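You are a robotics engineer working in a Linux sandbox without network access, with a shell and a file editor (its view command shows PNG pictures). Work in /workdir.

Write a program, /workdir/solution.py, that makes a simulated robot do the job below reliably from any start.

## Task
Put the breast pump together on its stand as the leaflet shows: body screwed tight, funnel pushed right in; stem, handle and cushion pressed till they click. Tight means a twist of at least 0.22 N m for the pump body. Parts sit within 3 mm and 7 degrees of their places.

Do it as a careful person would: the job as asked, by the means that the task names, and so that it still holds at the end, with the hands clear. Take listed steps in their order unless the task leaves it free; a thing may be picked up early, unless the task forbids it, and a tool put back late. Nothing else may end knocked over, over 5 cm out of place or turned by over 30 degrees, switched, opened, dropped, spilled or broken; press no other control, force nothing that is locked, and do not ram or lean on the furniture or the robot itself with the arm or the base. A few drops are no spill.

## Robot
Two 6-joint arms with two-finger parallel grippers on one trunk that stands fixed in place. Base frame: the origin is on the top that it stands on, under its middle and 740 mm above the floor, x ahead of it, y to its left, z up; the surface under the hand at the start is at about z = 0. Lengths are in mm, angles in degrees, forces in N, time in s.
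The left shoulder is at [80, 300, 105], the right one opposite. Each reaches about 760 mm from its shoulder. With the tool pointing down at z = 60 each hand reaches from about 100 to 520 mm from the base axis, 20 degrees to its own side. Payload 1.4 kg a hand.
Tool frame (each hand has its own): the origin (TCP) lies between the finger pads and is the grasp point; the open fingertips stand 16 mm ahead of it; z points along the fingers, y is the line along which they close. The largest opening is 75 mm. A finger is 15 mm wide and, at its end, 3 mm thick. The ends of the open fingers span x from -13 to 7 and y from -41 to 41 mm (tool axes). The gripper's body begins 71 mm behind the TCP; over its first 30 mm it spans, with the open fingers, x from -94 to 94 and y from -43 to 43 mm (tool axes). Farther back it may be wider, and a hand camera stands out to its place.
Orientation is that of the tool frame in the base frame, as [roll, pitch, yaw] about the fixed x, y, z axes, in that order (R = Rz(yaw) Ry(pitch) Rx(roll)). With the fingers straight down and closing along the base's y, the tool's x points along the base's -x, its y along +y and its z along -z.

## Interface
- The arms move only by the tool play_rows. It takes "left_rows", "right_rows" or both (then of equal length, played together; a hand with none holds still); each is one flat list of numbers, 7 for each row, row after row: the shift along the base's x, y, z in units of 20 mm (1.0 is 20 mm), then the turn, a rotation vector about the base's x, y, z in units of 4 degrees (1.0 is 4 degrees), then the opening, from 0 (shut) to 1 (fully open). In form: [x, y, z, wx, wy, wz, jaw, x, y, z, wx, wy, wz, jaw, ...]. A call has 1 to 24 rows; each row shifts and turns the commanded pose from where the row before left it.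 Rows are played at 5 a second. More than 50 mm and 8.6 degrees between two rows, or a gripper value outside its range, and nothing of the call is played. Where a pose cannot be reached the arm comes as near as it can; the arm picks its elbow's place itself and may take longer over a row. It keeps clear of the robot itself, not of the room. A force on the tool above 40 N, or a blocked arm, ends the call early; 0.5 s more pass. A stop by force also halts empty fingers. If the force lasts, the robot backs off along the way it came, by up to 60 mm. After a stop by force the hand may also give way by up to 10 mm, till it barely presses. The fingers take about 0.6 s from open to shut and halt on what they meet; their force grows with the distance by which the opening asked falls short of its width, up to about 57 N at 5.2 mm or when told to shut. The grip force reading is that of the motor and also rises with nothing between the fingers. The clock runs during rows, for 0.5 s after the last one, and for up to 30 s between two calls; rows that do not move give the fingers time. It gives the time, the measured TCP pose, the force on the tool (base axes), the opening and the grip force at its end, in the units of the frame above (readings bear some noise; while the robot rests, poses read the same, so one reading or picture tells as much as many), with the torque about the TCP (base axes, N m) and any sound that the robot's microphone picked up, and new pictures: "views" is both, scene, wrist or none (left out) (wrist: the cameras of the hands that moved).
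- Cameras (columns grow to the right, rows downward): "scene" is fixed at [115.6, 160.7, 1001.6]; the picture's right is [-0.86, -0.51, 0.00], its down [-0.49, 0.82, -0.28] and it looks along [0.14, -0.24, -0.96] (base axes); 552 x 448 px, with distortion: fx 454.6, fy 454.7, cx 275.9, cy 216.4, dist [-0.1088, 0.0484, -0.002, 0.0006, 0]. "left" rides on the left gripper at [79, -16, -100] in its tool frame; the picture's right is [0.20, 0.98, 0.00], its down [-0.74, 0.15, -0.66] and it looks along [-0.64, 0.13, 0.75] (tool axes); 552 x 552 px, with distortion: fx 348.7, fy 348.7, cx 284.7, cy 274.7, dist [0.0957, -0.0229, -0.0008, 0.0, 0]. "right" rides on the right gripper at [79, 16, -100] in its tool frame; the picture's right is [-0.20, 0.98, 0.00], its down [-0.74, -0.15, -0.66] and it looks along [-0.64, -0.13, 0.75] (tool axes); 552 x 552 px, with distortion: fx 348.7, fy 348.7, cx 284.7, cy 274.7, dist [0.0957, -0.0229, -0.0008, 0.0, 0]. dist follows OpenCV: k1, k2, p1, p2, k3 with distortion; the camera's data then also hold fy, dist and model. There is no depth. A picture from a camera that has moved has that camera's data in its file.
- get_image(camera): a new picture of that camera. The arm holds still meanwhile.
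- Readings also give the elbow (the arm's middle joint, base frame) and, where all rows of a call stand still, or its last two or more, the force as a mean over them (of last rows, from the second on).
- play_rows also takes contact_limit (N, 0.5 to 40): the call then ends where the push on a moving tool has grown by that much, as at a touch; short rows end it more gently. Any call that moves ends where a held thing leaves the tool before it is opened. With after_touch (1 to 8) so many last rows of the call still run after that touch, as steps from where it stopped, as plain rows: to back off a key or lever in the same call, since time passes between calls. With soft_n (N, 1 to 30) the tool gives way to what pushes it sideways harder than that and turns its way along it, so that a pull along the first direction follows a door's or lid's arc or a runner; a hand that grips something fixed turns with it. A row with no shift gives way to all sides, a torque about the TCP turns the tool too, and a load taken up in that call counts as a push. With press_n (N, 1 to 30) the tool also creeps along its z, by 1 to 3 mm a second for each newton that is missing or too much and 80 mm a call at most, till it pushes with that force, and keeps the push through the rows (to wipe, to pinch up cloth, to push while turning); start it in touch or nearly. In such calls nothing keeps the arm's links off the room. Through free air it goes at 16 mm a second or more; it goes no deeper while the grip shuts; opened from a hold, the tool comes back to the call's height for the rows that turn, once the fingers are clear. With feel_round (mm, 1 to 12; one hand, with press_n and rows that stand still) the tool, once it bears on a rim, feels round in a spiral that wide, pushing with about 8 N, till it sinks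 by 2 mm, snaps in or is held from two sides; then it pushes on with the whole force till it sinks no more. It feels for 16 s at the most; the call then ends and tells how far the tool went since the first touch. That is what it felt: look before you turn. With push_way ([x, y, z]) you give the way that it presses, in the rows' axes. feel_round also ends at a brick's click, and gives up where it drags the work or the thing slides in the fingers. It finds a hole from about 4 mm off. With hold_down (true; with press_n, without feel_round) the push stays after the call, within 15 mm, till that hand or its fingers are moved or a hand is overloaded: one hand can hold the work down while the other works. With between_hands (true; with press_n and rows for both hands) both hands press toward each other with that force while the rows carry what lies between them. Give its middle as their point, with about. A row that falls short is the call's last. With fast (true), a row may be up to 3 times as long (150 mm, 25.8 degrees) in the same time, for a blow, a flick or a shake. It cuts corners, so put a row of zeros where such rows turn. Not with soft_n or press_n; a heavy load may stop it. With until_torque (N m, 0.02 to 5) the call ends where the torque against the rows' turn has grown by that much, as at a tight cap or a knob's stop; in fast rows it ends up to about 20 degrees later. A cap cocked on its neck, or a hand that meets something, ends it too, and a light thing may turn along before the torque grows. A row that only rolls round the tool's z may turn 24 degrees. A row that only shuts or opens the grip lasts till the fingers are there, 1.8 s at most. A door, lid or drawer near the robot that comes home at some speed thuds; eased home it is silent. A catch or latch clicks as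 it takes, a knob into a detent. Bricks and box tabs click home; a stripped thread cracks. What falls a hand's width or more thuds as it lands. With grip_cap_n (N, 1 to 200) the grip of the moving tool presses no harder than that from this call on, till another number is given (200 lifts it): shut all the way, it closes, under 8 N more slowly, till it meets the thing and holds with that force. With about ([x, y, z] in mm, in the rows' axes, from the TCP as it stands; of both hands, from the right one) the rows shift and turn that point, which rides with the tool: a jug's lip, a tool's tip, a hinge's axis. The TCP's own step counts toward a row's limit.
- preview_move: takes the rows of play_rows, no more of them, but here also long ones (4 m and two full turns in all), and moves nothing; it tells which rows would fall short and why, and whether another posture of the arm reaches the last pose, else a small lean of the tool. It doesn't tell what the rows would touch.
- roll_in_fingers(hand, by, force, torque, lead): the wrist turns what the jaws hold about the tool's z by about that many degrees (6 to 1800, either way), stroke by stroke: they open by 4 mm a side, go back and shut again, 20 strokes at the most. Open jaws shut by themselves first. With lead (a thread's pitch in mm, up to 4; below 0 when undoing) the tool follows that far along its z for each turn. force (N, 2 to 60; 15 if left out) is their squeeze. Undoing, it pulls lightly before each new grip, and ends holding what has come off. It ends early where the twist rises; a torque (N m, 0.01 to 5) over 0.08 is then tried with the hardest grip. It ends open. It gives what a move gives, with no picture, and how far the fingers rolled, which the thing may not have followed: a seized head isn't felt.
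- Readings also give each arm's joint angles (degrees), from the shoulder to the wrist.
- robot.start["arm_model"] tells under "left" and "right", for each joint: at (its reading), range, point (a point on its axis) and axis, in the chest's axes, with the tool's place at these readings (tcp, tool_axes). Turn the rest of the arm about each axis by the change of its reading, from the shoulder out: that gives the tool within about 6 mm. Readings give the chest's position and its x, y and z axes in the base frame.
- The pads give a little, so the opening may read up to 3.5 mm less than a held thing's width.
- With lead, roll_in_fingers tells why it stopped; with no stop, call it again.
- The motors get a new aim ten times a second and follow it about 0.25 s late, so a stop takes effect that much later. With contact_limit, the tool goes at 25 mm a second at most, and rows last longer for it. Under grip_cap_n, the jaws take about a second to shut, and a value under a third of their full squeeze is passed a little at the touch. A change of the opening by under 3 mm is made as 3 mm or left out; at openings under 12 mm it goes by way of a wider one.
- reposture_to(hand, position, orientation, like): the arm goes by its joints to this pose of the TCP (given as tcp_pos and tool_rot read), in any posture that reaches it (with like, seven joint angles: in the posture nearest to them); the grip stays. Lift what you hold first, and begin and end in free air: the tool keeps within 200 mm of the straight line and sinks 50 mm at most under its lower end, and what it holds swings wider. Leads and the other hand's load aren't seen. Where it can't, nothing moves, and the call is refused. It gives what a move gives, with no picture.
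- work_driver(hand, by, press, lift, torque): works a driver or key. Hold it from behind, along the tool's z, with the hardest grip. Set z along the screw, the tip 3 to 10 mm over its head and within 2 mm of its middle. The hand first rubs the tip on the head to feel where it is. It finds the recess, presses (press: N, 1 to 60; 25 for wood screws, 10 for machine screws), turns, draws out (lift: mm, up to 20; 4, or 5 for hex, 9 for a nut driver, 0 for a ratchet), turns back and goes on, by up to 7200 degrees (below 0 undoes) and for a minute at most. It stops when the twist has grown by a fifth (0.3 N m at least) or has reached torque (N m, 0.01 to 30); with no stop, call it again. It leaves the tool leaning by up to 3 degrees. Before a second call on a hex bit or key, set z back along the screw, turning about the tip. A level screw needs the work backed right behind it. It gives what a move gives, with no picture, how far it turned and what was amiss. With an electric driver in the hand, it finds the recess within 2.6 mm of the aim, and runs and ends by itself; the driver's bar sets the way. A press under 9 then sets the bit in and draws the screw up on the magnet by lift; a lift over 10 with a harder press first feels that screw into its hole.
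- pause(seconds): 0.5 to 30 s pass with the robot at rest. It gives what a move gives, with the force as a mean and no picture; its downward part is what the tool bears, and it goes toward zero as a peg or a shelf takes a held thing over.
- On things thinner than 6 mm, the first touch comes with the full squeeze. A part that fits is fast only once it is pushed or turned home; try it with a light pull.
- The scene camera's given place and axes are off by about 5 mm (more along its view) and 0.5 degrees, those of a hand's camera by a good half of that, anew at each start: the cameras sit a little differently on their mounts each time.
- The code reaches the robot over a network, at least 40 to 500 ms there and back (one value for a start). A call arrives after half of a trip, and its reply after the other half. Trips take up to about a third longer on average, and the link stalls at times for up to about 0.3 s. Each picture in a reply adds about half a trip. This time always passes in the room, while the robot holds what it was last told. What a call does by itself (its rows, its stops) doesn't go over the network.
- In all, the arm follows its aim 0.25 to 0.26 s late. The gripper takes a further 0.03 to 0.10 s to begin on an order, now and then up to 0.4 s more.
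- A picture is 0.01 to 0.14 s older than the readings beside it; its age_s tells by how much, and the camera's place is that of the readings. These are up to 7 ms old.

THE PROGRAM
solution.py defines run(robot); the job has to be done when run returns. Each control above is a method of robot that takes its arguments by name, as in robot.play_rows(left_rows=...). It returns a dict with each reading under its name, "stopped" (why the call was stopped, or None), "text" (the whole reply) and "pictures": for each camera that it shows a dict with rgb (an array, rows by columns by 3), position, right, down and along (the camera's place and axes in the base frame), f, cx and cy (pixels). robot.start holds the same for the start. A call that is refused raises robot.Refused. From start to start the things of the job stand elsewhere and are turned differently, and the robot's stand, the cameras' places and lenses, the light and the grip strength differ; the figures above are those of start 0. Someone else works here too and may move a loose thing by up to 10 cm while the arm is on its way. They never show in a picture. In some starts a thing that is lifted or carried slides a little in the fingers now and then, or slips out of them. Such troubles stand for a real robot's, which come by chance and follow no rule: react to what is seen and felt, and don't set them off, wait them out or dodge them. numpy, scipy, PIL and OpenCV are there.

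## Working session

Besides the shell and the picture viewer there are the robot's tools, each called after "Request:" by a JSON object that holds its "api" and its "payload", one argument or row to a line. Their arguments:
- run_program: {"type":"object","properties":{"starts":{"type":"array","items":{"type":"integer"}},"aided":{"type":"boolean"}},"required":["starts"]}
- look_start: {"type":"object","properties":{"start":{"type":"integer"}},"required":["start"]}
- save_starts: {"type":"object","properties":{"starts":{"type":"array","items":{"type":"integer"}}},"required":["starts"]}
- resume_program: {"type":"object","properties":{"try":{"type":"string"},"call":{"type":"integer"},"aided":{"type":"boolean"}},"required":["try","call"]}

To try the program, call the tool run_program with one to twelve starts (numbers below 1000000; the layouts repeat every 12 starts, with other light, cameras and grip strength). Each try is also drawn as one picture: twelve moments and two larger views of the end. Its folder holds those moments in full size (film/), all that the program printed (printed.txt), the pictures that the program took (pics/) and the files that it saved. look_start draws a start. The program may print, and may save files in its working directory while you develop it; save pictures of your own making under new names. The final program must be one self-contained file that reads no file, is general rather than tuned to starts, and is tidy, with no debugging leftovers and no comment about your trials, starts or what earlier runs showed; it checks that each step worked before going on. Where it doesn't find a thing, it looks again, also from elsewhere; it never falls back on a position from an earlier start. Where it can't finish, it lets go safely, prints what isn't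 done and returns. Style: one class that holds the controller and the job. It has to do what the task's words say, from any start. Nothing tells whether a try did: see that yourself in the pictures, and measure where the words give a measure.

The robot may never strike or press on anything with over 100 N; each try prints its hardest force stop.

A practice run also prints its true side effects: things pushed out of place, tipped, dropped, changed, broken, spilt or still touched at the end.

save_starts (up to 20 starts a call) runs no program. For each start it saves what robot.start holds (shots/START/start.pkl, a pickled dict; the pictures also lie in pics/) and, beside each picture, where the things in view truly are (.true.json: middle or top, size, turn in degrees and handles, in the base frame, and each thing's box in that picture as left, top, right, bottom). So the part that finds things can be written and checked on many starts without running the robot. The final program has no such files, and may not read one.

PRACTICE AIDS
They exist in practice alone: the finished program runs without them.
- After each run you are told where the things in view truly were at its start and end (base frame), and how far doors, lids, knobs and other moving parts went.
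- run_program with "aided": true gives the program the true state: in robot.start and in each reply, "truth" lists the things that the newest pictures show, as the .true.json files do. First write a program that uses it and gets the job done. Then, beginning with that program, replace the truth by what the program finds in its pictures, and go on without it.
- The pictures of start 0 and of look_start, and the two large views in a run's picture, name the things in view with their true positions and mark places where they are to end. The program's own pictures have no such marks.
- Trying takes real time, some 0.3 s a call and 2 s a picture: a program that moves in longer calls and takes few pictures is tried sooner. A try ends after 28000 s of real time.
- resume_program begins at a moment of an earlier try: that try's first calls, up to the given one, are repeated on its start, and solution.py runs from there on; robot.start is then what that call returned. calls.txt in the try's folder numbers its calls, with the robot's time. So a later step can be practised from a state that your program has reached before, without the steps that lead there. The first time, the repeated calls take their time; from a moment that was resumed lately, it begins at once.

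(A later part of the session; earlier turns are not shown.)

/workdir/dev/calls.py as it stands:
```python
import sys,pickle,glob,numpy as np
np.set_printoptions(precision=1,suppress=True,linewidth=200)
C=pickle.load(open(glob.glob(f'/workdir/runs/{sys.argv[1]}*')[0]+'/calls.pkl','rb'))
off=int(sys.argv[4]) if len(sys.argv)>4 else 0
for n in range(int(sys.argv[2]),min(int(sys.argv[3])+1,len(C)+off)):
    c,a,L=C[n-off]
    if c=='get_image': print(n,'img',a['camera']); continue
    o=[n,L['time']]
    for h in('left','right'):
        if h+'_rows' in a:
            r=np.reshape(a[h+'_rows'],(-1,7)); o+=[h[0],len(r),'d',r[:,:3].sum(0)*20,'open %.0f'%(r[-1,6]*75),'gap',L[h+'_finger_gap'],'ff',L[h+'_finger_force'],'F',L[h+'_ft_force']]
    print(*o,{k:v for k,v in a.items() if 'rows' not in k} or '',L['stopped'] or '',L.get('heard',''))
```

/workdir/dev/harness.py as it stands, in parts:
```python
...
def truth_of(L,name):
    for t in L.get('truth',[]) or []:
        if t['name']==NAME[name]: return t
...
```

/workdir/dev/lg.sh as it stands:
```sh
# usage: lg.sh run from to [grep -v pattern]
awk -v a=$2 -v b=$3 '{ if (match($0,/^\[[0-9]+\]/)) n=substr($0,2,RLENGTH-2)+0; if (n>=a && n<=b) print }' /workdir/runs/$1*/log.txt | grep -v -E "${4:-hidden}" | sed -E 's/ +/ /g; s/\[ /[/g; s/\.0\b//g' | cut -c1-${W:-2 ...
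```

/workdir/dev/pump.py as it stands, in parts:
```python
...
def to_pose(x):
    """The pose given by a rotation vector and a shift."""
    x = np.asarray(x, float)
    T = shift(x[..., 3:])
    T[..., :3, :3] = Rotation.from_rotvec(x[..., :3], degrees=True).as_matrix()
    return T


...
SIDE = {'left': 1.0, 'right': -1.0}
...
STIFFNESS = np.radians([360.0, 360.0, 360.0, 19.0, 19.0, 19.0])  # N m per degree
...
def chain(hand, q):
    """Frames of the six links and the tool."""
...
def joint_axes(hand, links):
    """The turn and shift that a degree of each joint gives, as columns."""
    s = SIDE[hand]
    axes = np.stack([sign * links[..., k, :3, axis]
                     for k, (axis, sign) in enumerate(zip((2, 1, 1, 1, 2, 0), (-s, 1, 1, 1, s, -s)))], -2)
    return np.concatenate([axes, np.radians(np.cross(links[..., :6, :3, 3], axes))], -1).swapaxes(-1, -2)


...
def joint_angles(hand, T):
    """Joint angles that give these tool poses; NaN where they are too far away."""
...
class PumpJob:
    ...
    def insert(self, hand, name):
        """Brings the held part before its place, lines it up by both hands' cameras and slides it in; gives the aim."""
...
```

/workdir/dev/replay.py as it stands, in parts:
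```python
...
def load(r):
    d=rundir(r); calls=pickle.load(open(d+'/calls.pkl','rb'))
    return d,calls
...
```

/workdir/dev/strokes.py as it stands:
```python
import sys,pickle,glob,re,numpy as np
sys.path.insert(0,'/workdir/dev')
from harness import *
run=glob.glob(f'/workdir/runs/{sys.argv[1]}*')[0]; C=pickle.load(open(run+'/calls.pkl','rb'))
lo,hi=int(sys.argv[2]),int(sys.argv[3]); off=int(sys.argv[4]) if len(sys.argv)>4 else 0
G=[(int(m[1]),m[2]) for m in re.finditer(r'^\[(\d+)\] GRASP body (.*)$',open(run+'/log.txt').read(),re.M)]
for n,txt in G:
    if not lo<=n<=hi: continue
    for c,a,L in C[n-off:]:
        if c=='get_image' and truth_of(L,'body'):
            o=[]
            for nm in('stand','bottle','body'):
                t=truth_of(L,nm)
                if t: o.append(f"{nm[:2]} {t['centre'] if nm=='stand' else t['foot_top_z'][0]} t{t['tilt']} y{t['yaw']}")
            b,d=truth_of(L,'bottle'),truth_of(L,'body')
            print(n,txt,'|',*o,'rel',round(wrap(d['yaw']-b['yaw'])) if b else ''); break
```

```bash
cd /workdir && f(){ W=130 sh dev/lg.sh $1 $2 $3 "hidden|body q|^\[[0-9]+\] +gap" | sed 's/ gap.*//'; }; f 031_start13 210 275; f 031_start16 218 280; f 027_start6 205 250
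```

```text
[211] F10 F [-1.5 -1.3 6.3] [0.02, -0.05, 0] off [0.4 -0.6 -1.4] [-0.3 -0. -0.1]
[213] F10 F [-0.5 -2.1 5.5] [-0.08, -0.13, 0.02] off [0.8 -2.1 -2.9] [-1. -0. 0.2]
[214] F14 F [0.4 0.5 11.9] [-0.08, -0.02, -0.02] off [0.8 -2.9 -4.1] [-1.1 -0.4 0.2]
[215] F20 F [-0.6 -0.5 17.1] [-0.18, -0.02, 0.01] off [1. -3.8 -4.7] [-1.3 -0.6 0.4]
[216] F24 F [-1.1 -0.3 20.9] [-0.14, -0.08, -0.02] off [0.3 -4.1 -7.2] [-2. -0.5 0.4]
[217] F24 F [-0.5 -0.4 20.4] [-0.09, -0.16, 0.06] off [0.9 -4.5 -8.6] [-2.2 -0.4 1. ]
[218] F24 F [-1.4 0. 21.7] [-0.13, 0, 0.07] off [0.6 -4.9 -9.9] [-2.4 -0.7 1. ]
[219] F24 F [-1.8 -0.3 22.5] [-0.2, -0.12, 0.03] off [1.4 -4.7 -10.3] [-2.6 -0.6 0.9]
[220] F24 F [-1.8 0.9 24.1] [-0.18, 0, 0.08] off [1.9 -4.9 -9.4] [-2.4 -0.8 1. ]
[221] F24 F [-0.7 -1.2 22.9] [-0.14, -0.13, 0.03] off [2.2 -5.2 -9.2] [-2.7 -0.9 0.8]
[225] GRASP body left cost -12.5 lean 49 -130
[234] F10 F [-1.3 -2.2 9.6] [0.04, 0.13, -0.01] off [-0.1 1.5 -2.1] [-0. 0.3 -0. ]
[236] F10 F [-2.8 1.6 8.6] [-0.05, 0.03, 0.06] off [0.8 -1.4 -3.4] [-0.4 0.3 0.5]
[237] F14 F [0.2 -0.2 13.7] [0.06, 0.08, 0.06] off [0.2 -0.9 -4.4] [-0.6 0.4 0.1]
[238] F20 F [-1.3 2.8 22.9] [0.4, 0.07, 0.04] off [-0.1 -0.1 -5.8] [-0.5 0.9 0.3]
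[239] F24 F [-1.8 1.4 21.7] [0.03, 0.01, 0.09] off [-1.3 0.1 -8.3] [-0.5 1.3 -0.1]
[240] F24 F [-1.4 0.7 20.9] [-0.02, -0.07, 0.13] off [-1.5 0.3 -10.2] [-0.4 1.6 0.7]
[241] F24 F [-2.5 0.8 21.5] [0.02, 0.03, 0.12] off [-2.1 -0.6 -10.9] [-0.5 1.7 1.1]
[242] F24 F [-0.3 1. 23.3] [0.19, 0.11, 0.17] off [-1.9 -0.4 -11.1] [-0.8 1.8 0.9]
[243] F24 F [-2.2 1.4 21.2] [0.02, -0.08, 0.17] off [-1.8 -0.9 -10.9] [-0.8 2. 1.2]
[244] F24 F [-2.5 2. 22.7] [0.06, 0.09, 0.15] off [-2.2 -0.9 -10. ] [-1. 1.8 1.4]
[247] GRASP body left cost -16.4 lean 49 -130
[260] F10 F [0.3 -3.3 7.7] [0.04, 0.08, -0.01] off [-2.1 0.6 -3.4] [-0.2 0.1 -0. ]
[262] F10 F [-2.9 0.1 8. ] [-0.06, -0.07, 0.11] off [0.9 -0.5 -3.9] [-0.7 -0. 0.3]
[263] F14 F [-1.2 0.2 12.1] [0.02, -0.07, 0.06] off [-0.1 -0.4 -4.7] [-0.6 0. -0.2]
[264] F20 F [-2.4 -0.2 17.9] [0.03, -0.12, 0.01] off [-0.8 0.5 -6. ] [-0.5 0.2 -0.2]
[265] F24 F [-2. 1.8 20.2] [0.03, -0.15, 0.07] off [-1.9 0.3 -8.5] [-0.4 0.6 -0.3]
[266] F24 F [-3.8 2.1 21.2] [0.06, -0.25, 0.18] off [-1.1 -0.2 -9.5] [-0.3 1.1 0.3]
[267] F24 F [-3.2 0.5 22.9] [0.05, -0.19, 0.22] off [-1.7 -0.4 -9.8] [-1. 1.4 0.5]
[268] F24 F [-2.7 1.2 22.6] [-0.04, -0.22, 0.26] off [-1.5 -1.3 -9.5] [-0.9 1.4 0.4]
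[269] F24 F [-1.7 1.8 21.5] [-0.06, -0.1, 0.18] off [-2.2 -1.9 -8.4] [-1.3 1.4 0.4]
[270] F24 F [-3.2 1.5 22.5] [-0.14, -0.07, 0.2] off [-1.6 -2.6 -7.9] [-1.4 1.5 0.7]
[272] TROUBLE the left arm cannot reach that far [('screw', 1357), ('stroke', 1351), ('draw_back', 1274), ('move', 812), ('follow'
[219] F10 F [-2.4 -0.5 3.8] [-0.14, -0.05, 0.05] off [-0.8 0.5 -2.2] [0.1 0.3 0.6]
[220] F14 F [-0.8 -0.5 10.9] [0.11, -0.13, 0.05] off [-0.4 0.8 -2.9] [0.3 0.5 0.1]
[221] F20 F [-1.1 0. 16.7] [0.04, 0.01, -0.03] off [-1.4 1.1 -4.3] [0.1 0.5 -0.1]
[222] F24 F [0. 1.2 18.1] [-0.08, 0.03, -0.05] off [-2.1 0. -6.7] [0.2 0.8 -0.2]
[223] F24 F [-1.7 0.1 21. ] [0.01, 0.07, 0.04] off [-2.1 0.6 -7.8] [-0.1 0.7 0.7]
[224] F24 F [-1.9 0.3 23. ] [-0.05, 0.02, -0.02] off [-2. -0.2 -8.3] [-0.3 0.8 0.6]
[225] F24 F [-2. 0. 20.7] [-0.14, -0.1, -0.02] off [-1.7 -1.1 -8.3] [-0.5 0.7 0.3]
[226] F24 F [-1.7 0.5 21. ] [-0.16, -0.01, 0.05] off [-1.4 -1.3 -8.1] [-0.5 0.7 0.7]
[227] F24 F [-2.6 2.1 21. ] [-0.18, -0.16, 0.15] off [-1.1 -1.6 -8.1] [-0.6 0.8 1. ]
[230] GRASP body left cost -15.8 lean 35 -130
[241] F10 F [-0.5 1.7 2.3] [0.02, -0.16, 0.06] off [-1. -0.5 -1.6] [0.1 0.4 -0.1]
[243] F10 F [-2.9 -1.7 4.1] [-0.02, -0.04, 0.22] off [-0. -0.1 -2.5] [-0. 0.5 0.6]
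[244] F14 F [-0.5 0.6 9.2] [0.08, -0.01, 0.07] off [-0.4 0.4 -2.8] [0.2 0.5 0.2]
[245] F20 F [-0.2 -0.3 16.1] [0.04, 0.07, 0.04] off [-1.1 -0. -3.8] [0.1 0.5 0. ]
[246] F24 F [-0.2 -1.1 15.3] [-0.1, -0.06, 0] off [-1.6 -0. -6.1] [-0.1 0.7 0.1]
[247] F24 F [-1.7 -0.9 20.3] [0.08, 0.1, 0.07] off [-1.5 -0.9 -6.9] [-0.3 1. 1.2]
[248] F24 F [-0.8 0.8 24.1] [-0.05, 0.08, 0.08] off [-1.3 -1.2 -7.6] [-0.5 1.2 1.1]
[249] F24 F [-0.9 0.1 21.1] [-0.14, 0, 0.15] off [-1. -1.3 -8. ] [-0.5 1.3 1.4]
[250] F24 F [-1.2 1.7 22.1] [-0.1, 0.04, 0.15] off [-1.7 -1.8 -8.3] [-0.4 1.2 1.6]
[251] F24 F [-0.6 1.1 20. ] [-0.15, 0.06, 0.19] off [-1.3 -1.8 -7.5] [-0.7 1.1 1.7]
[254] GRASP body left cost -12.5 lean 42 -100
[267] F10 F [1. -0.9 5.8] [-0.03, -0.2, 0] off [-1.8 0. -1.8] [0.1 0.3 -0.2]
[268] F10 F [-2.1 -1.1 4.6] [-0.09, -0.13, 0.06] off [-1. 1. -2.4] [0.2 -0. 0.2]
[269] F14 F [-1.3 -0.7 7.4] [-0.08, -0.16, 0.03] off [-0.6 1. -3. ] [0.3 0.2 -0.1]
[270] F20 F [-0.5 0.2 16.1] [0.02, -0.15, 0.03] off [-2.2 1.4 -4. ] [0.5 0.1 -0.3]
[271] F24 F [-1.6 0.3 16.5] [-0.11, -0.21, 0] off [-2.3 1.1 -6.4] [0.8 0.6 -0.4]
[272] F24 F [-2.7 1. 20.6] [0.16, -0.26, 0.16] off [-2.3 1.7 -7.8] [0.5 0.8 0.7]
[273] F24 F [-2.4 0.9 21.2] [0.1, -0.27, 0.16] off [-2.4 1. -8.5] [0.4 1.1 0.8]
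[274] F24 F [-2.6 1.3 21.2] [0.04, -0.32, 0.15] off [-1.9 1.1 -8.4] [0.2 1. 0.8]
[275] F24 F [-3.4 3.3 21.2] [0.02, -0.22, 0.08] off [-2. 0.5 -7.9] [-0.1 0.7 0.6]
[276] F24 F [-2.3 0.7 20.6] [-0.03, -0.31, 0.13] off [-1.3 0.3 -7.3] [-0.4 0.8 0.4]
[279] GRASP body left cost -16.4 lean 35 -130
[212] F10 F [-1.6 -1.6 12.6] [0.02, 0.1, 0] off [-0.7 -0.3 -1.6] [0.1 0.3 -0. ]
[213] F10 F [-2.3 -0.3 9.8] [0.11, 0.01, 0.11] off [-0.3 -0.6 -2.5] [-0.4 0.1 0.3]
[214] F14 F [-0.3 0.3 13. ] [0.03, 0.04, 0.05] off [-0.6 -1.1 -3.4] [-0.2 0.3 0.3]
[215] F20 F [-0.3 0.3 18.4] [0, 0.02, 0.06] off [-1.4 -0.4 -6.1] [-0.3 0.9 0.3]
[216] F24 F [-1.4 1.2 26.4] [0.27, 0.07, 0.03] off [-2.8 -0.7 -8.9] [-0.6 1.1 0.4]
[217] F24 F [-5. 2.3 28.4] [0.09, 0.14, 0.11] off [-2.6 -2.5 -9.4] [-0.9 1. 1.1]
[218] F24 F [-3.5 2.8 27.9] [0.15, 0.05, 0.08] off [-2. -2.8 -9. ] [-1.2 1.2 1. ]
[219] F24 F [-2.9 2.7 25.7] [0, -0.05, 0.05] off [-2.2 -3.3 -8.5] [-1.2 1.1 0.5]
[220] F24 F [-2.2 0.7 24.2] [-0.01, -0.01, 0.06] off [-2.1 -3.1 -8.3] [-1.5 1.2 0.8]
[221] F24 F [-2.4 0.9 23.8] [-0.03, 0.01, 0.08] off [-1.7 -3.5 -8.4] [-1.4 1.3 0.7]
[224] GRASP body left cost -16.1 lean 35 -130
[236] F10 F [0. -0.4 10.2] [-0.06, 0.03, -0.01] off [0. -0. -0.7] [-0. 0.3 0.1]
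[238] F10 F [-2.2 -0.2 8.5] [-0.09, -0.05, 0.13] off [0.6 -2.2 -2.6] [-0.5 0. 1. ]
[239] F14 F [-0.4 0.8 13.9] [-0.01, -0.06, 0.06] off [0.6 -1.8 -3.1] [-0.5 0.3 0.4]
[240] F20 F [0.1 -0.3 16.5] [-0.16, -0.09, 0.1] off [-0.4 -1.9 -4.7] [-0.5 0.6 0.2]
[241] F24 F [0.3 0.8 19. ] [-0.12, 0.05, -0.04] off [-1.4 -1.7 -6.5] [-0.4 0.8 0.4]
[242] F24 F [-1.9 1.2 21. ] [-0.15, -0.13, 0.15] off [-1.1 -2.1 -7.1] [-0.4 1.2 1.4]
[243] F24 F [-1.5 1.2 21. ] [-0.16, -0.1, 0.19] off [-1.6 -1.4 -7.9] [-0.6 1.3 1.6]
[244] F24 F [-1.1 1.5 24.1] [-0.03, 0.02, 0.28] off [-2.2 -1.8 -8.4] [-0.7 1.2 1.6]
[245] F24 F [-2.4 2.4 25. ] [-0.05, -0.04, 0.26] off [-1.8 -2.6 -8.4] [-0.8 1.2 2. ]
[246] F24 F [-3.2 1.6 24.7] [-0.07, -0.03, 0.36] off [-1.8 -2.8 -8.4] [-0.8 1.2 2.2]
```

```bash
cd /workdir && python3 dev/calls.py 031_start15 218 230 | cut -c1-230; python3 dev/strokes.py 031_start15 190 240;  echo; python3 dev/calls.py 031_start21 226 238 | cut -c1-230; python3 dev/strokes.py 031_start21 190 270; f(){ W=130 sh dev/lg.sh $1 $2 $3 "hidden|^\[[0-9]+\] +gap" | sed 's/ gap.*//'; }; f 031_start21 212 234; echo;  f 031_start20 222 247
```

```text
218 319.1 r 2 d [ 0.4  1.8 -5.3] open 0 gap 48.1 ff 52.3 F [-2.7, -3.2, 13.0]  stopped in row 2 (right hand): the force on the tool passed its limit at 47 N (the readings are from after the stop); the commanded pose is now the mea
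219 320.2 r 3 d [-23.4  -6.5 -14.4] open 0 gap 48.1 ff 51.6 F [1.1, -1.9, 20.8]   
220 321.2 r 2 d [ 0.5  1.9 -4.3] open 0 gap 48.1 ff 51.8 F [-2.4, -0.2, 31.8]   
221 322.0 r 5 d [15.8  6.1 20.8] open 0 gap 48.1 ff 51.6 F [-2.9, -1.7, 14.1]  stopped in row 1 (right hand): the force on the tool passed its limit at 43 N (the readings are from after the stop); the commanded pose is now the mea
222 323.5 r 5 d [-8.2  1.7  2. ] open 0 gap 48.1 ff 51.9 F [0.4, -2.4, 3.2]   
223 325.1 r 4 d [0. 0. 0.] open 75 gap 75.0 ff 0.0 F [-0.2, -0.4, 1.6] {'grip_cap_n': 200}  
224 326.2 r 3 d [-0.1  0.5 14.9] open 75 gap 75.0 ff 0.0 F [-0.7, -2.1, -1.4]   
225 329.9 r 24 d [   1.9 -235.6  183.1] open 75 gap 75.0 ff 0.1 F [-0.1, 1.0, 2.9]   
226 331.2 l 4 d [0. 0. 0.] open 75 gap 74.6 ff 0.0 F [0.6, 0.3, 0.9] {'grip_cap_n': 200}  
227 332.6 r 4 d [0. 0. 0.] open 75 gap 75.0 ff 0.1 F [-1.0, 0.6, -3.1] {'grip_cap_n': 200}  
228 337.5 r 21 d [  14.8  -87.3 -211.4] open 75 gap 75.0 ff 0.0 F [0.0, -0.3, 0.7]   
229 img scene
230 img scene
202 right cost -15.2 lean 35 -120 | st [223.0, -56.0, 12.0] t0 y-47.0 bo 5.0 t0 y-107.0 bo 90.0 t0 y-34.0 rel 73
230 left cost -12.1 lean 49 -130 | st [223.0, -56.0, 12.0] t0 y-47.0 bo 5.0 t0 y-112.0 bo 89.0 t0 y-158.0 rel -46

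226 364.2 l 2 d [ 2.1 -1.4 -1.1] open 0 gap 48.8 ff 55.9 F [-2.3, 3.5, 23.6]   
227 365.3 l 2 d [ 2.1 -1.5 -0.3] open 0 gap 48.8 ff 56.2 F [-0.1, 1.8, 25.1]   
228 366.4 l 2 d [ 2.  -1.6 -0.3] open 0 gap 48.8 ff 55.8 F [-11.7, 7.3, 16.3]   
229 367.4 l 2 d [ 2.1 -1.8  2. ] open 0 gap 48.8 ff 56.0 F [-19.0, 9.7, 12.4]   
230 368.6 l 5 d [ -5.  -17.6  31. ] open 0 gap 48.8 ff 56.0 F [-22.1, 10.1, 4.9]   
231 369.7 l 5 d [-0.4 16.9  3.2] open 0 gap 48.8 ff 55.8 F [-11.7, 4.4, 10.5]   
232 371.4 l 4 d [0. 0. 0.] open 75 gap 74.8 ff 0.1 F [-3.8, -0.8, -3.3] {'grip_cap_n': 200}  
233 372.9 l 4 d [23.4 11.2  2.5] open 75 gap 74.8 ff 0.1 F [-2.3, 1.1, -4.2]   
234 375.5 l 24 d [-53.2  30.3  55.2] open 75 gap 74.8 ff 0.0 F [1.9, -2.7, 0.0]   
235 377.0 l 4 d [0. 0. 0.] open 75 gap 74.8 ff 0.0 F [2.1, -0.5, 0.0] {'grip_cap_n': 200}  
236 378.5 r 4 d [0. 0. 0.] open 75 gap 75.2 ff 0.1 F [-0.3, 0.5, 0.0] {'grip_cap_n': 200}  
237 383.4 l 21 d [-118.3  346.4   57.1] open 75 gap 74.8 ff 0.0 F [-0.3, 0.6, 1.9]   
238 img scene
211 left cost -12.6 lean 42 -100 | st [316.0, -40.0, 12.0] t0 y98.0 bo 5.0 t0 y178.0 bo 89.0 t0 y100.0 rel -78
233 left cost -16.4 lean 42 -130 | bo 5.0 t0 y114.0 bo 89.0 t0 y8.0 rel -106
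239 left cost -12.5 lean 42 -130 | bo 5.0 t0 y114.0 bo 89.0 t0 y8.0 rel -106
267 left cost -16.7 lean 42 -130 | st [347.0, -2.0, 12.0] t0 y-26.0 bo 3.0 t17 y-21.0 bo 82.0 t17 y-127.0 rel -106
[213] left body q0.53 s0.87 sur12 [-0.4 -0. -5.1 3.9 -5.4 0.3] d153 r1.2 e[-1.6 -5.1 1.1] t0
[216] left body q0.58 s0.94 sur11 [-0.1 -0.6 0.1 0.8 -3.1 -0.9] d144 r2.5 e[0.6 -0.6 1.5] t0
[220] F10 F [-0.3 0.8 6.1] [-0.11, -0.02, -0.01] off [-1.9 -0.4 -2.7] [0.3 0.7 -0.1]
[221] F10 F [-3.6 2. 4.8] [0.03, 0.03, 0.12] off [-1.8 -0.2 -3.9] [0.3 0.9 0.5]
[222] F14 F [-1.3 0.6 13.5] [0.27, 0.07, 0.06] off [-2.9 0.3 -5.1] [0.4 1. -0.1]
[223] F20 F [-1.4 1.3 19.3] [0.25, 0.04, 0.1] off [-4.1 0.6 -6.2] [0.5 1.3 -0.2]
[224] F24 F [-1.6 2. 20.3] [0.06, 0.07, 0.09] off [-5.4 0.9 -8.4] [0.5 1.9 -0.3]
[225] F24 F [-2.1 2.5 21.7] [0.19, 0.04, 0.23] off [-5.8 0.7 -9.5] [0.5 2. 0.3]
[226] F24 F [-2.3 3.5 23.6] [0.23, 0.01, 0.2] off [-5.1 0.8 -9.7] [0.6 2.2 0.6]
[227] F24 F [-0.1 1.8 25.1] [0.46, 0.16, 0.29] off [-5.4 0.9 -9.9] [0.2 2.3 0.9]
[228] F24 F [-11.7 7.3 16.3] [-0.5, -0.61, 0.02] off [-2.3 -6.5 -7.8] [-0.5 3.3 3.6]
[229] F24 F [-19. 9.7 12.4] [-0.89, -1.12, -0.03] off [-1.7 -12.7 -6.5] [-0.9 4.2 7. ]
[230] ! play_rows None ['left hand out of reach, approached as far as the arm can: row 2 (row 2: joint 4 at its end (1 is at the s
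[231] ! play_rows None ['left hand out of reach, approached as far as the arm can: row 2 (row 2: joint 4 at its end (1 is at the s
[233] GRASP body left cost -16.4 lean 42 -130
[234] ! play_rows None ['left hand out of reach, approached as far as the arm can: row 9 (row 9: joint 4 at its end (1 is at the s
[234] TROUBLE the left arm was stopped on its way [('screw', 1357), ('stroke', 1334), ('grasp', 17), ('grasp', 1096), ('travel', 9

[223] right body q0.59 s1.00 sur1 [0.2 0.4 -0.2 0.1 0. -0.1] d138 r0.5 e[2. 0.2 1.3] t0
[229] F10 F [1. -3.7 18.2] [-0.23, 0.18, -0.12] off [-5.1 1.7 -2.9] [0.1 -1.2 -0.4]
[231] F10 F [-0.8 -1.4 14.8] [-0.07, -0.06, 0.14] off [4.5 2. -3.3] [-0.9 -1.1 0.5]
[232] F14 F [-1. -1. 19.5] [-0.14, -0.01, 0.09] off [4. 0.9 -4.5] [-1.1 -1. 0.1]
[233] F20 F [-1.9 0.2 21.3] [-0.09, -0.15, 0.02] off [2.8 -0.4 -8.7] [-1.5 -0.7 0. ]
[234] F24 F [-2.6 1.9 32.6] [-0.17, 0.04, 0.05] off [3.3 -0.9 -10.6] [-1.4 -0.9 0.1]
[235] F24 F [-3.3 -2.2 31.9] [-0.03, 0.02, 0.23] off [4.5 -0.1 -11. ] [-1.9 -1.2 1.1]
[236] F24 F [-3.5 -0.4 32.8] [-0.1, 0.02, 0.38] off [5.1 -0. -10.9] [-2.1 -1.3 2. ]
[237] ! play_rows stopped in row 2 (right hand): the force on the tool passed its limit at 40 N (the readings are from after the s
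[237] F24 F [-1.9 0.7 11.6] [0, 0.28, 0.08] off [9.1 -0.3 -2.2] [-1.7 -3.6 1.7]
[238] F24 F [-0.2 -0.6 23. ] [0, -0.3, 0.24] off [6.6 -0.9 -6.8] [-2.2 -1.5 0.6]
[239] F24 F [-1.5 -1.1 25.5] [0.04, -0.18, 0.25] off [6.4 -3.1 -10. ] [-2. -1.5 1.1]
[243] GRASP body left cost -13 lean 56 -140
[246] left body q0.30 s0.82 sur7 [0.3 1.9 -0.8 5.5 -2.4 2.7] d133 r4.7 e[-5.1 0.8 -0.5] t5
[246] left body q0.30 s0.83 sur6 [0.3 1.8 -0.8 5.6 -2.4 2.7] d133 r4.8 e[-5.1 0.8 -0.5] t5
[246] left body q0.30 s0.83 sur3 [0.1 1.4 -0.8 6.5 -2.5 2.9] d133 r5.3 e[-5.1 0.8 -0.5] t5
[246] TROUBLE the body is not where it was [('screw', 1357), ('stroke', 1334), ('grasp', 17), ('grasp', 1099)]
```

```bash
cd /workdir && f(){ W=175 sh dev/lg.sh $1 $2 $3 "hidden|^\[[0-9]+\] +gap|body q|handle q|^ |CHECK" | sed -E 's/ \[[-0-9. ,]*\] off/ off/; s/(sur[0-9]+) \[[^]]*\]/\1/'; }; f 031_start19 494 543; echo; f 031_start15 655 692 | grep -v "funnel q"
```

```text
[495] right cushion q0.66 s0.94 sur0 d146 r-0.6 e[-1. -1.4 0.5] t1
[497] right funnel q0.62 s0.61 sur1 d189 r-0.2 e[1.3 -0.8 -0.1] t57
[497] right cushion q0.61 s0.93 sur0 d146 r-0.2 e[2.7 0.1 -1.1] t56
[499] left funnel q0.36 s0.75 sur4 d213 r0.1 e[1.5 -0.8 -0.2] t57
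[499] left funnel q0.37 s0.75 sur2 d213 r1.2 e[1.5 -0.8 -0.2] t57
[499] left funnel q0.51 s0.79 sur5 d213 r-4.7 e[1.5 -0.8 -0.2] t57
[499] left cushion q0.46 s0.86 sur4 d214 r-0 e[2.8 -0. -1. ] t56
[499] left cushion q0.56 s0.85 sur1 d214 r0.2 e[2.8 -0. -1. ] t56
[505] right funnel q0.65 s0.60 sur4 d176 r-1.1 e[2.3 -0.6 -0.4] t57
[505] right cushion q0.61 s0.92 sur10 d146 r0.5 e[2.7 -0.6 1.3] t59
[506] left funnel q0.43 s0.74 sur1 d212 r-0.5 e[1.3 -0. -0. ] t57
[506] left funnel q0.46 s0.73 sur2 d212 r-0.3 e[1.3 -0. -0. ] t57
[506] left funnel q0.55 s0.79 sur3 d212 r-4.8 e[1.3 -0. -0. ] t57
[506] left cushion q0.47 s0.58 sur1 d211 r-0.3 e[1.9 0.2 -0.2] t59
[506] left cushion q0.58 s0.58 sur3 d211 r-2.7 e[1.9 0.2 -0.2] t59
[512] right funnel q0.70 s0.39 sur4 d169 r-1.7 e[0.4 0.9 0.3] t57
[512] right cushion q0.60 s0.92 sur1 d147 r-0.4 e[0.5 2.8 -0.1] t55
[513] left funnel q0.49 s0.71 sur2 d210 r-0.6 e[-0.1 0.5 0.6] t57
[513] left cushion q0.51 s0.53 sur3 d210 r-0.2 e[0.8 2.1 -0.2] t55
[513] in cushion 4.5 [2. 4.8 0.6] F [-0.1 -2. -1.1] gap 48.3
[518] right funnel q0.46 s0.30 sur3 d183 r0.1 e[0.3 1.9 0.8] t58
[518] right funnel q0.45 s0.30 sur0 d183 r0.2 e[0.3 1.9 0.8] t58
[518] right funnel q0.47 s0.41 sur0 d183 r-4.5 e[0.3 1.9 0.8] t58
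[518] right cushion q0.63 s0.95 sur7 d161 r-2.7 e[0.1 1.3 2.7] t53
[521] GRASP handle left cost 2.2 lean 49 
[531] F5 F [0.5 1.2 0.2] off [-0.6 -0.8 -2.2] [-0.4 -0. -0.1] gap 32.7 | H [1.9 2.2 4.7] [0.3 -3. -0. ]
[532] F10 F [-0.8 -1.5 0.4] off [-1. -0.6 -5. ] [-0.7 -0. -0.1] gap 32.7 | H [1.8 3.2 5.4] [0.2 -5.8 0.2]
[533] F14 F [-2.5 -5. 1.6] off [0. 0.2 -5.7] [-0.7 -0.1 -0.1] gap 32.4 | H [1.9 5. 5.9] [-0.3 -7. 0.1]
[534] F18 F [-4.4 -8.9 5.3] off [1.6 0.2 -6.5] [-0.7 -0.1 -0. ] gap 31.9 | H [-0.4 6.5 7.9] [-0.6 -7.5 -0.2]
[535] F21 F [-4.5 -11.7 8.9] off [1.5 0.9 -7.1] [-0.6 -0.3 -0.1] gap 31.6 | H [0.7 10.6 10.1] [-0.7 -7.9 -0.5]
[536] F24 F [-7.2 -16. 8.5] off [2.1 1.2 -7.4] [-1. -0.1 -0.1] gap 31.3 | H [3.9 11.7 10.8] [-1.1 -8.2 -0.5]
[537] F26 F [-4.9 -16.2 10.4] off [2.3 1.4 -8.6] [-1.1 -0.2 -0.2] gap 31.3 | H [3.6 10.5 13.6] [-1.1 -8.2 -0.7]
[538] F28 F [-5. -17.8 9.5] off [2.4 1.5 -11.2] [-1.6 -0.2 -0.3] gap 31.1 | H [1.6 12.1 11.9] [-1.3 -8.8 -1.4]
[543] TROUBLE the cushion did not click [('mount', 1447)]

[659] right cushion q0.59 s0.89 sur2 d145 r0.5 e[1.1 0.2 -0.8] t55
[660] left cushion q0.54 s0.48 sur2 d212 r-0.2 e[1.2 0.2 -0.7] t55
[660] in cushion 4.5 [0.9 4.9 0.2] F [1.5 -1.2 0.4] gap 42.5
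[665] right cushion q0.60 s0.94 sur5 d155 r-2.1 e[1.4 1.4 5.2] t52
[670] GRASP handle left cost 0.7 lean 56 
[681] F5 F [-1.8 -0.2 -0.9] off [-1.7 5.2 1.2] [0.7 1.4 1.1] gap 33 | H [-0.5 2.4 4.7] [-2.2 -5.8 -0.5]
[682] F10 F [-1.3 -5.5 3.8] off [-2.3 7.5 0.2] [0.7 1.6 1.2] gap 33 | H [1.5 3.5 4.7] [-2.3 -6.2 -1.5]
[683] F14 F [-1. -9. 9.3] off [-2.5 9.4 -1.3] [0.8 1.8 1.4] gap 33 | H [0.4 9.3 8.6] [-2.9 -5.8 -2.5]
[684] F18 F [-1.7 -14.2 10.4] off [-3.9 11.9 -1.4] [1. 1.9 1.7] gap 33 | H [1.8 15.1 11.2] [-4.1 -4.8 -2.8]
[685] F21 F [-3.4 -16.3 11.2] off [-4.5 14.7 -1.3] [1.4 1.9 1.8] gap 32.5 | H [1.1 16.2 7.7] [-3.7 -3.8 -5.4]
[686] F24 F [-4.1 -19.9 16.3] off [-5. 16.2 -1.5] [1.8 2.1 1.9] gap 32 | H [0.4 18.4 10.6] [-3.6 -3.9 -6.5]
[687] ! play_rows stopped in row 3 (right hand): the force on the tool passed its limit at 44 N (the readings are from after the stop); the commanded pose is now the measured 
[687] F26 F [0.6 -1.3 0.4] off [-9.4 18.6 0.8] [2.3 2.9 2.1] gap 33 | H [-1.8 3.7 4.4] [-3. -4.4 -2.6]
[691] ! play_rows None ['heard: thud']
[692] TROUBLE the cushion did not click [('mount', 1447)]
```

```bash
cd /workdir && cat > dev/tr.py <<'E'
import sys,pickle,glob
sys.path.insert(0,'/workdir/dev')
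from harness import *
run=glob.glob(f'/workdir/runs/{sys.argv[1]}*')[0]; C=pickle.load(open(run+'/calls.pkl','rb'))
lo,hi,off=int(sys.argv[2]),int(sys.argv[3]),int(sys.argv[4]); last=None
for n in range(lo,min(hi+1,len(C)+off)):
    L=C[n-off][2]; o=[f"{nm[:3]} {[int(x) for x in t['centre']]} t{t['tilt']} y{t['yaw']:.0f}" for nm in sys.argv[5:] for t in [truth_of(L,nm)] if t]
    if C[n-off][0]=='get_image' and o!=last: print(n,*o); last=o
E
python3 dev/tr.py 031_start19 510 614 0 stand body funnel cushion; python3 dev/tr.py 031_start15 660 698 0 stand body funnel cushion;  f(){ W=175 sh dev/lg.sh $1 $2 $3 "hidden|^\[[0-9]+\] +gap| q0|^ |CHECK" | sed -E 's/ \[[-0-9. ,]*\] off/ off/'; }; f 031_start12 540 690; python3 dev/tr.py 031_start12 650 698 0 stand body funnel cushion; f 031_start16 1010 1034; f 031_start23 645 676
```

```text
512 sta [262, 187, 12] t0 y86 bod [259, 177, 136] t0 y70 fun [245, 138, 164] t57 y-51 cus [234, 109, 182] t55 y-41
518 sta [262, 187, 12] t0 y86 bod [259, 177, 136] t0 y70 fun [245, 137, 164] t58 y-50 cus [235, 110, 179] t53 y-43
548 sta [262, 187, 12] t0 y86 bod [258, 178, 136] t0 y70 fun [244, 138, 164] t58 y-55 cus [235, 114, 180] t58 y-38
564 sta [262, 187, 12] t0 y86 bod [258, 178, 136] t0 y70 fun [244, 139, 164] t56 y-56 cus [235, 114, 215] t57 y-38
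566 sta [262, 187, 12] t0 y86 bod [258, 178, 136] t0 y70 fun [244, 139, 164] t56 y-56 cus [227, 92, 192] t56 y-40
574 sta [262, 187, 12] t0 y86 bod [258, 178, 136] t0 y70 fun [244, 139, 164] t56 y-56 cus [232, 102, 191] t56 y-41
581 sta [262, 187, 12] t0 y86 bod [258, 178, 136] t0 y70 fun [244, 139, 164] t56 y-56 cus [232, 113, 184] t55 y-42
587 sta [262, 187, 12] t0 y86 bod [258, 178, 136] t0 y70 fun [244, 138, 164] t58 y-55 cus [232, 108, 178] t51 y-42
591 sta [262, 187, 12] t0 y86 bod [258, 178, 136] t0 y70 fun [244, 138, 164] t58 y-55 cus [232, 108, 178] t51 y-41
614 sta [262, 188, 12] t0 y86 bod [259, 178, 136] t0 y70 fun [244, 138, 164] t58 y-56 cus [233, 111, 178] t53 y-38
660 sta [222, -39, 12] t0 y-70 bod [220, -49, 136] t0 y80 fun [212, -90, 164] t56 y-26 cus [208, -119, 184] t55 y-16
665 sta [222, -39, 12] t0 y-70 bod [220, -49, 136] t0 y80 fun [212, -91, 164] t58 y-26 cus [208, -120, 178] t52 y-17
672 sta [222, -39, 12] t0 y-70 bod [220, -47, 136] t0 y78 fun [211, -88, 165] t57 y-28 cus [204, -116, 179] t51 y-18
675 sta [222, -39, 12] t0 y-70 bod [220, -47, 136] t0 y78 fun [211, -88, 165] t57 y-28 cus [204, -117, 179] t50 y-17
698 sta [222, -38, 12] t0 y-70 bod [220, -47, 136] t0 y74 fun [208, -88, 164] t58 y-28 cus [176, -77, 26] t156 y-59
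[542] in funnel 18 [0.4 17. 0.4] F [-0.8 -1.5 -0.4] gap 58.9
[543] in funnel 1.5 [0.4 0.4 0.5] F [-1.7 -0.9 0.6] gap 58.9
[543] GRASP handle left cost 1.6 lean 63 
[552] F5 F [-0.1 -1.5 0.6] off [-0.1 1.1 -0.6] [-0.2 -0.2 -0. ] gap 58.9 | H [3.2 -0.1 3.3] [-1.6 -0.6 -0.8]
[553] F10 F [-4. -4.8 3. ] off [0.3 1.1 -1.7] [-0. -0.1 -0.1] gap 58.9 | H [-1.3 4.3 0.1] [-2.2 -1.6 -1.4]
[554] F14 F [-6.2 -7.6 5.9] off [0.3 1.1 -2.5] [-0.1 -0. -0.1] gap 58.9 | H [6.1 5.4 6.4] [-2.6 -2.1 -1.9]
[555] F18 F [-6.2 -9.5 10.1] off [0.3 1.4 -2.9] [-0. 0. 0.1] gap 58.9 | H [1. 6.8 4.7] [-2.8 -2. -2.3]
[556] F21 F [-9. -12.6 10.7] off [1. 1.5 -3.8] [-0. 0.2 0.1] gap 58.9 | H [5.7 9.6 9.6] [-3.4 -2.8 -2.2]
[557] F24 F [-8.1 -17.2 15.7] off [0.7 2.3 -4.6] [-0.3 0.3 -0.1] gap 58.9 | H [5.2 10.8 11.3] [-3.4 -3.1 -3. ]
[558] F26 F [-8.2 -12.5 8.7] off [1. 2.3 -6.4] [-0.4 0.7 -0.1] gap 58.9 | H [6.1 9.8 6.9] [-3.5 -3.5 -3. ]
[559] F28 F [-9. -16. 14.2] off [1.1 2.7 -7.2] [-0.5 0.8 -0. ] gap 58.9 | H [4. 12.7 10.1] [-4.1 -3.8 -3.7]
[565] PLACE funnel True [4.1 1.8 2.9] true [373, -70, 164] z[120, 209] t58 y-36 err [0.9 -2.2 0.8] t57.2 y-40
[565] TROUBLE the funnel is not in its place [('mount', 1448), ('check_place', 1465)]
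[573] GRASP funnel right cost 0.8 lean 0 
[600] in funnel 18 [0.3 19.4 0. ] F [0.5 -0.6 0.9] gap 58.9
[601] in funnel 1.5 [0.4 1.7 0. ] F [-0.1 -0.6 0.7] gap 58.9
[601] GRASP handle left cost 1.6 lean 56 
[612] F5 F [1.7 -1.3 1.7] off [-0.3 0.4 -0.8] [0.1 -0.2 0. ] gap 58.9 | H [-1.4 3.3 -0.4] [-1.9 -0.9 -0.8]
[613] F10 F [-0.6 -1.8 5.2] off [0.3 0.7 -2.3] [0.2 -0.3 0.2] gap 58.9 | H [4.4 3.1 7. ] [-2.6 -1.1 -2.1]
[614] F14 F [-6.4 -8.2 4.5] off [0.6 1.5 -2.6] [0.2 -0.3 0.2] gap 58.9 | H [3.8 5.6 6.8] [-2.2 -1.6 -2.3]
[615] F18 F [-4.9 -12.1 9.7] off [0.6 2.3 -3.1] [0.1 -0.3 0.1] gap 58.9 | H [6.7 8.2 9.2] [-2.9 -2.1 -2.7]
[616] F21 F [-7.8 -12.6 9.9] off [1.1 2.6 -4.2] [-0. -0.1 0.2] gap 58.9 | H [3.2 9.6 6.7] [-3.1 -1.8 -3.2]
[617] F24 F [-7.8 -12.9 9.9] off [0.7 3.1 -5.6] [-0.3 0.1 -0. ] gap 58.9 | H [6.4 10.9 10.3] [-3.6 -2.6 -3.1]
[618] F26 F [-10.1 -16.7 11.3] off [1.3 3.4 -6.7] [-0.4 0.4 0.1] gap 58.9 | H [5.8 14. 9.9] [-3.5 -2.7 -3.4]
[619] F28 F [-10.3 -18.1 15.1] off [1. 3.8 -7.2] [-0.4 0.2 -0. ] gap 58.9 | H [9.5 15.1 13.5] [-4.4 -2.6 -3.7]
[625] PLACE funnel True [2.8 1.6 2.1] true [374, -70, 164] z[119, 209] t57 y-35 err [0.9 -1.9 1.1] t56.4 y-40
[626] TRUE stand [403, -27, 12] t0 y-103 | bottle [403, -27, 53] t0 y96 | body [398, -36, 136] t0 y56 | stem [403, -27, 201] t0 y-44 | handle [417, -10, 145] t0 y53 | funnel [
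[629] GRASP cushion right cost 0.9 lean 0 
[657] in cushion 4.5 [3.1 5.2 0.6] F [0.1 -1.3 -0.5] gap 49.8
[667] GRASP handle left cost 1.6 lean 63 
[675] F5 F [-0.9 -0.5 -0.1] off [-2.3 0.5 -3.6] [-0.3 0.4 0.1] gap 33.1 | H [-3.3 1.4 -0.5] [-2.7 -1.8 -0.7]
[676] F10 F [0. -0.7 1.2] off [-2.1 0.5 -6.8] [-0.5 0.9 0.1] gap 33.1 | H [4.4 -0.7 4.7] [-4.7 -4.2 -0.5]
[677] F14 F [-2.7 -4.7 4.2] off [-1.7 2.7 -6.8] [-0.2 0.9 0.1] gap 32.7 | H [2.2 2.4 5.1] [-5. -4.6 -1.1]
[678] F18 F [-4. -7.6 7.9] off [-0.5 3.7 -7.1] [-0. 0.5 0.1] gap 32.3 | H [1. 5.2 4.2] [-5.3 -4.9 -1.2]
[679] F21 F [-6.7 -11.6 6.4] off [0.5 4.6 -9.2] [-0.2 0.7 0.1] gap 32.3 | H [7.3 7.4 9.1] [-5.5 -5.2 -1.3]
[680] F24 F [-10.5 -13. 8.6] off [2.1 5.5 -10.9] [-0.5 0.8 -0.1] gap 31.9 | H [1. 9.7 7.8] [-5. -5.1 -1.7]
[681] F26 F [-9.2 -15.3 12.5] off [2.8 6.5 -11.5] [-0.2 0.5 0. ] gap 31.9 | H [2.8 10.7 9.4] [-5. -4.5 -2. ]
[682] F28 F [-12.4 -18.4 14.8] off [3.3 7.4 -11.5] [-0.4 0.2 -0.1] gap 31.5 | H [7.7 11.2 12.6] [-5.1 -4.1 -2.2]
[687] TROUBLE the cushion did not click [('mount', 1447)]
651 sta [403, -27, 12] t0 y-103 bod [398, -36, 136] t0 y56 fun [374, -70, 164] t57 y-35 cus [352, -102, 188] t52 y-28
656 sta [403, -27, 12] t0 y-103 bod [398, -36, 136] t0 y56 fun [374, -70, 164] t57 y-35 cus [355, -93, 185] t55 y-30
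662 sta [403, -27, 12] t0 y-103 bod [398, -36, 136] t0 y56 fun [374, -71, 164] t58 y-35 cus [354, -94, 179] t55 y-27
669 sta [403, -27, 12] t0 y-103 bod [398, -36, 136] t0 y55 fun [373, -70, 164] t58 y-36 cus [354, -94, 179] t53 y-36
671 sta [403, -27, 12] t0 y-103 bod [397, -36, 136] t0 y55 fun [373, -70, 164] t58 y-36 cus [354, -94, 179] t52 y-37
692 sta [403, -27, 12] t0 y-103 bod [398, -35, 136] t0 y54 fun [373, -69, 164] t58 y-37 cus [355, -91, 180] t55 y-40
[1011] GRASP handle left cost 2.1 lean 49 
[1019] F5 F [-1. 0. 1.2] off [0.8 0.2 -3.2] [-0.7 0.4 -0. ] gap 33.2 | H [2.1 0.4 2.2] [-2.3 -0.1 -0.1]
[1020] F10 F [-1.1 -2.5 3.3] off [1.1 1.6 -5.5] [-0.6 0.4 -0. ] gap 33.2 | H [2. 1.2 2.7] [-2.3 -1.3 -0.5]
[1021] F14 F [-3.7 -6.9 5.9] off [2.5 3.9 -6. ] [-0.4 0.2 0. ] gap 32.8 | H [2.6 6.3 5.4] [-2.8 -2.5 -0.4]
[1022] ! play_rows None ['heard: snap']
[1022] F18 F [-4.7 -10.1 7.3] off [3.9 6.6 -5.9] [-0.3 0.2 0. ] gap 32.4 | H [2.1 6.4 5.7] [-3.3 -2.5 -0.8]
[1028] PLACE cushion True [0.4 0.5 1. ] true [267, 101, 180] z[138, 222] t58 y-42 err [1.5 -0.5 -0.3] t57.5 y-58
[1029] TRUE stand [298, 172, 12] t0 y-163 | bottle [298, 172, 53] t0 y160 | body [294, 163, 136] t0 y66 | stem [299, 173, 202] t0 y-48 | handle [307, 192, 145] t0 y66 | funnel
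[1033] TRUE stand [298, 172, 12] t0 y-163 | bottle [298, 172, 53] t0 y160 | body [294, 163, 136] t0 y66 | stem [299, 173, 202] t0 y-48 | handle [307, 192, 145] t0 y66 | funnel
[652] GRASP handle left cost 2.1 lean 56 
[659] F5 F [3.1 1.7 1. ] off [-2.2 0.5 -5. ] [-0.3 0.5 0.1] gap 32.9 | H [1.2 2.9 3.3] [-1.5 -2.7 -0.1]
[660] F10 F [-3.7 -4.7 0.5] off [-3. 3.9 -6. ] [-0.4 0.3 0.3] gap 32.5 | H [2. 3. 5.] [-1. -4.1 -0.2]
[661] F14 F [-0.8 -6.6 6.4] off [-2.7 6.2 -6.6] [-0.4 0.3 0.1] gap 32.4 | H [1.7 7.2 6.8] [-0.8 -5.3 -0.6]
[662] F18 F [1.2 -8.5 7.4] off [-1.9 9. -6.9] [0. -0.1 0.1] gap 32.2 | H [-0.6 6. 4.4] [-1. -5.6 -1. ]
[663] ! play_rows None ['heard: snap']
[663] F21 F [-2.2 -13.9 8.7] off [-1.9 10.9 -8.4] [-0.1 0. 0.2] gap 31.9 | H [-1.4 8.7 5.3] [-1. -6.4 -0.9]
[669] PLACE cushion True [0.9 0.8 0.3] true [453, 214, 180] z[140, 220] t58 y-15 err [3.1 -2.2 -3. ] t58.1 y-29
[670] TRUE stand [459, 291, 12] t0 y148 | bottle [459, 291, 53] t0 y-162 | body [458, 281, 136] t0 y85 | stem [459, 291, 202] t0 y-22 | handle [461, 313, 145] t0 y86 | funnel 
[675] TRUE stand [459, 291, 12] t0 y148 | bottle [459, 291, 53] t0 y-162 | body [458, 281, 136] t0 y85 | stem [459, 291, 202] t0 y-22 | handle [461, 313, 145] t0 y86 | funnel 
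```

```bash
cd /workdir && cat > dev/sag.py <<'E'
import sys,pickle,glob
sys.path.insert(0,'/workdir/dev')
from harness import *
np.set_printoptions(precision=2)
def pose(L,h): return to_pose(np.r_[Rotation.from_euler('xyz',L[h+'_tool_rot'],degrees=True).as_rotvec(degrees=True),L[h+'_tcp_pos']])
def data(run,h):
    C=pickle.load(open(glob.glob(f'/workdir/runs/{run}*')[0]+'/calls.pkl','rb')); T=pose(C[0][2],h); out=[]
    for n,(c,a,L) in enumerate(C):
        if h+'_rows' not in a: continue
        for r in np.reshape(a[h+'_rows'],(-1,7)):
            T[:3,3]+=20*r[:3]; T[:3,:3]=Rotation.from_rotvec(4*r[3:6],degrees=True).as_matrix()@T[:3,:3]
        P=pose(L,h)
        if L['stopped'] or any('out of reach' in k for k in L): T=P.copy(); continue
        q=joint_angles(h,P); aim=joint_angles(h,T); F=np.array(L[h+'_ft_force']); M=np.array(L[h+'_wrist_torque'])
        load=np.r_[M+np.cross(P[:3,3],F)/1000,np.degrees(F)/1000]; tau=-load@joint_axes(h,chain(h,q))
        out.append(np.r_[n,q,aim-q,tau,F,(T-P)[:3,3]])
    return np.array(out)
if __name__=='__main__':
  for run in sys.argv[1:]:
    for h in SIDE:
        D=data(run,h); q,d,tau=D[:,1:7],D[:,7:13],D[:,13:19]; print(run,h,len(D))
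        free=norm(D[:,19:22],axis=1)<7
        K=[np.polyfit(tau[:,j]/STIFFNESS[j],d[:,j],1) for j in range(6)]
        print(' slope',np.array(K)[:,0],'offs',np.array(K)[:,1]); r=d-tau/STIFFNESS
        print(' free d mean',d[free].mean(0),'sd',d[free].std(0),'| resid sd',r.std(0),'step sd',np.median(np.abs(np.diff(r,axis=0)),0)*1.05)
        print(' tcp lag mean',D[free,22:].mean(0),'sd',D[free,22:].std(0),'F mean',D[free,19:22].mean(0),'sd',D[free,19:22].std(0))
E
python3 dev/sag.py 031_start23 031_start19 031_start20
```

```text
031_start23 left 445
 slope [0.92 1.14 0.55 0.31 1.31 1.15] offs [-0.03  0.21 -0.35  1.06 -0.1  -0.3 ]
 free d mean [-0.07  0.21 -0.35  0.2  -0.04 -0.19] sd [0.13 0.3  0.44 0.66 0.48 0.32] | resid sd [0.16 0.29 0.46 2.22 0.79 0.56] step sd [0.09 0.17 0.29 1.65 0.36 0.3 ]
 tcp lag mean [0.65 0.36 0.06] sd [1.65 1.28 1.84] F mean [ 0.07 -0.1   0.17] sd [2.37 1.38 1.85]
031_start23 right 100
 slope [ 0.94  1.1  -0.01  0.06  0.01  0.21] offs [ 0.02  0.28 -0.24  0.15 -0.04  0.01]
 free d mean [ 0.01  0.28 -0.25  0.02 -0.05  0.  ] sd [0.14 0.23 0.4  0.36 0.25 0.22] | resid sd [0.14 0.22 0.44 1.95 0.91 0.3 ] step sd [0.11 0.17 0.31 1.78 0.72 0.25]
 tcp lag mean [ 0.51  0.57 -0.72] sd [0.88 0.6  1.26] F mean [-0.26 -0.59  0.22] sd [2.41 2.07 1.3 ]
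031_start19 left 281
 slope [0.63 0.86 0.91 0.46 1.09 1.53] offs [-0.05 -0.17 -0.04  0.57 -0.07 -0.03]
 free d mean [-0.05 -0.17 -0.03  0.18  0.03 -0.02] sd [0.24 0.21 0.25 0.39 0.32 0.27] | resid sd [0.23 0.21 0.23 1.26 0.61 0.43] step sd [0.13 0.13 0.17 0.87 0.39 0.22]
 tcp lag mean [-0.68  0.52  0.79] sd [1.23 0.78 0.84] F mean [ 0.01 -0.1   0.19] sd [1.18 1.23 1.65]
031_start19 right 213
 slope [0.06 0.78 1.25 0.61 1.28 0.63] offs [-0.02  0.26 -0.4   0.77 -0.15  0.34]
 free d mean [ 0.    0.24 -0.4   0.11 -0.15  0.29] sd [0.14 0.35 0.63 0.49 0.3  0.36] | resid sd [0.16 0.37 0.65 1.95 0.88 0.49] step sd [0.11 0.16 0.29 1.32 0.37 0.23]
 tcp lag mean [0.18 1.21 0.76] sd [0.67 1.03 1.11] F mean [0.08 0.06 0.01] sd [1.57 2.03 1.5 ]
031_start20 left 83
 slope [-1.01 -1.7   2.29 -0.14  0.1   0.21] offs [ 0.16  0.15 -0.42  0.19  0.15  0.14]
 free d mean [ 0.15  0.15 -0.39  0.17  0.14  0.15] sd [0.29 0.48 0.76 0.56 0.25 0.3 ] | resid sd [0.3  0.5  0.72 2.13 0.36 0.33] step sd [0.11 0.14 0.25 1.5  0.32 0.22]
 tcp lag mean [ 0.32 -0.83  0.95] sd [0.57 0.81 0.92] F mean [0.27 0.09 0.11] sd [1.41 1.96 1.52]
031_start20 right 127
 slope [-0.13  0.45  1.49  0.27  1.14  0.94] offs [-0.14  0.28 -0.62  1.14 -0.32 -0.06]
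 free d mean [-0.15  0.26 -0.66  0.54 -0.35 -0.14] sd [0.4  0.75 1.45 1.3  0.8  0.57] | resid sd [0.37 0.74 1.33 2.06 0.82 0.65] step sd [0.09 0.15 0.28 1.63 0.41 0.36]
 tcp lag mean [0.39 0.21 1.65] sd [2.2  1.22 3.65] F mean [ 0.15 -0.07  0.16] sd [2.01 1.64 1.96]
```

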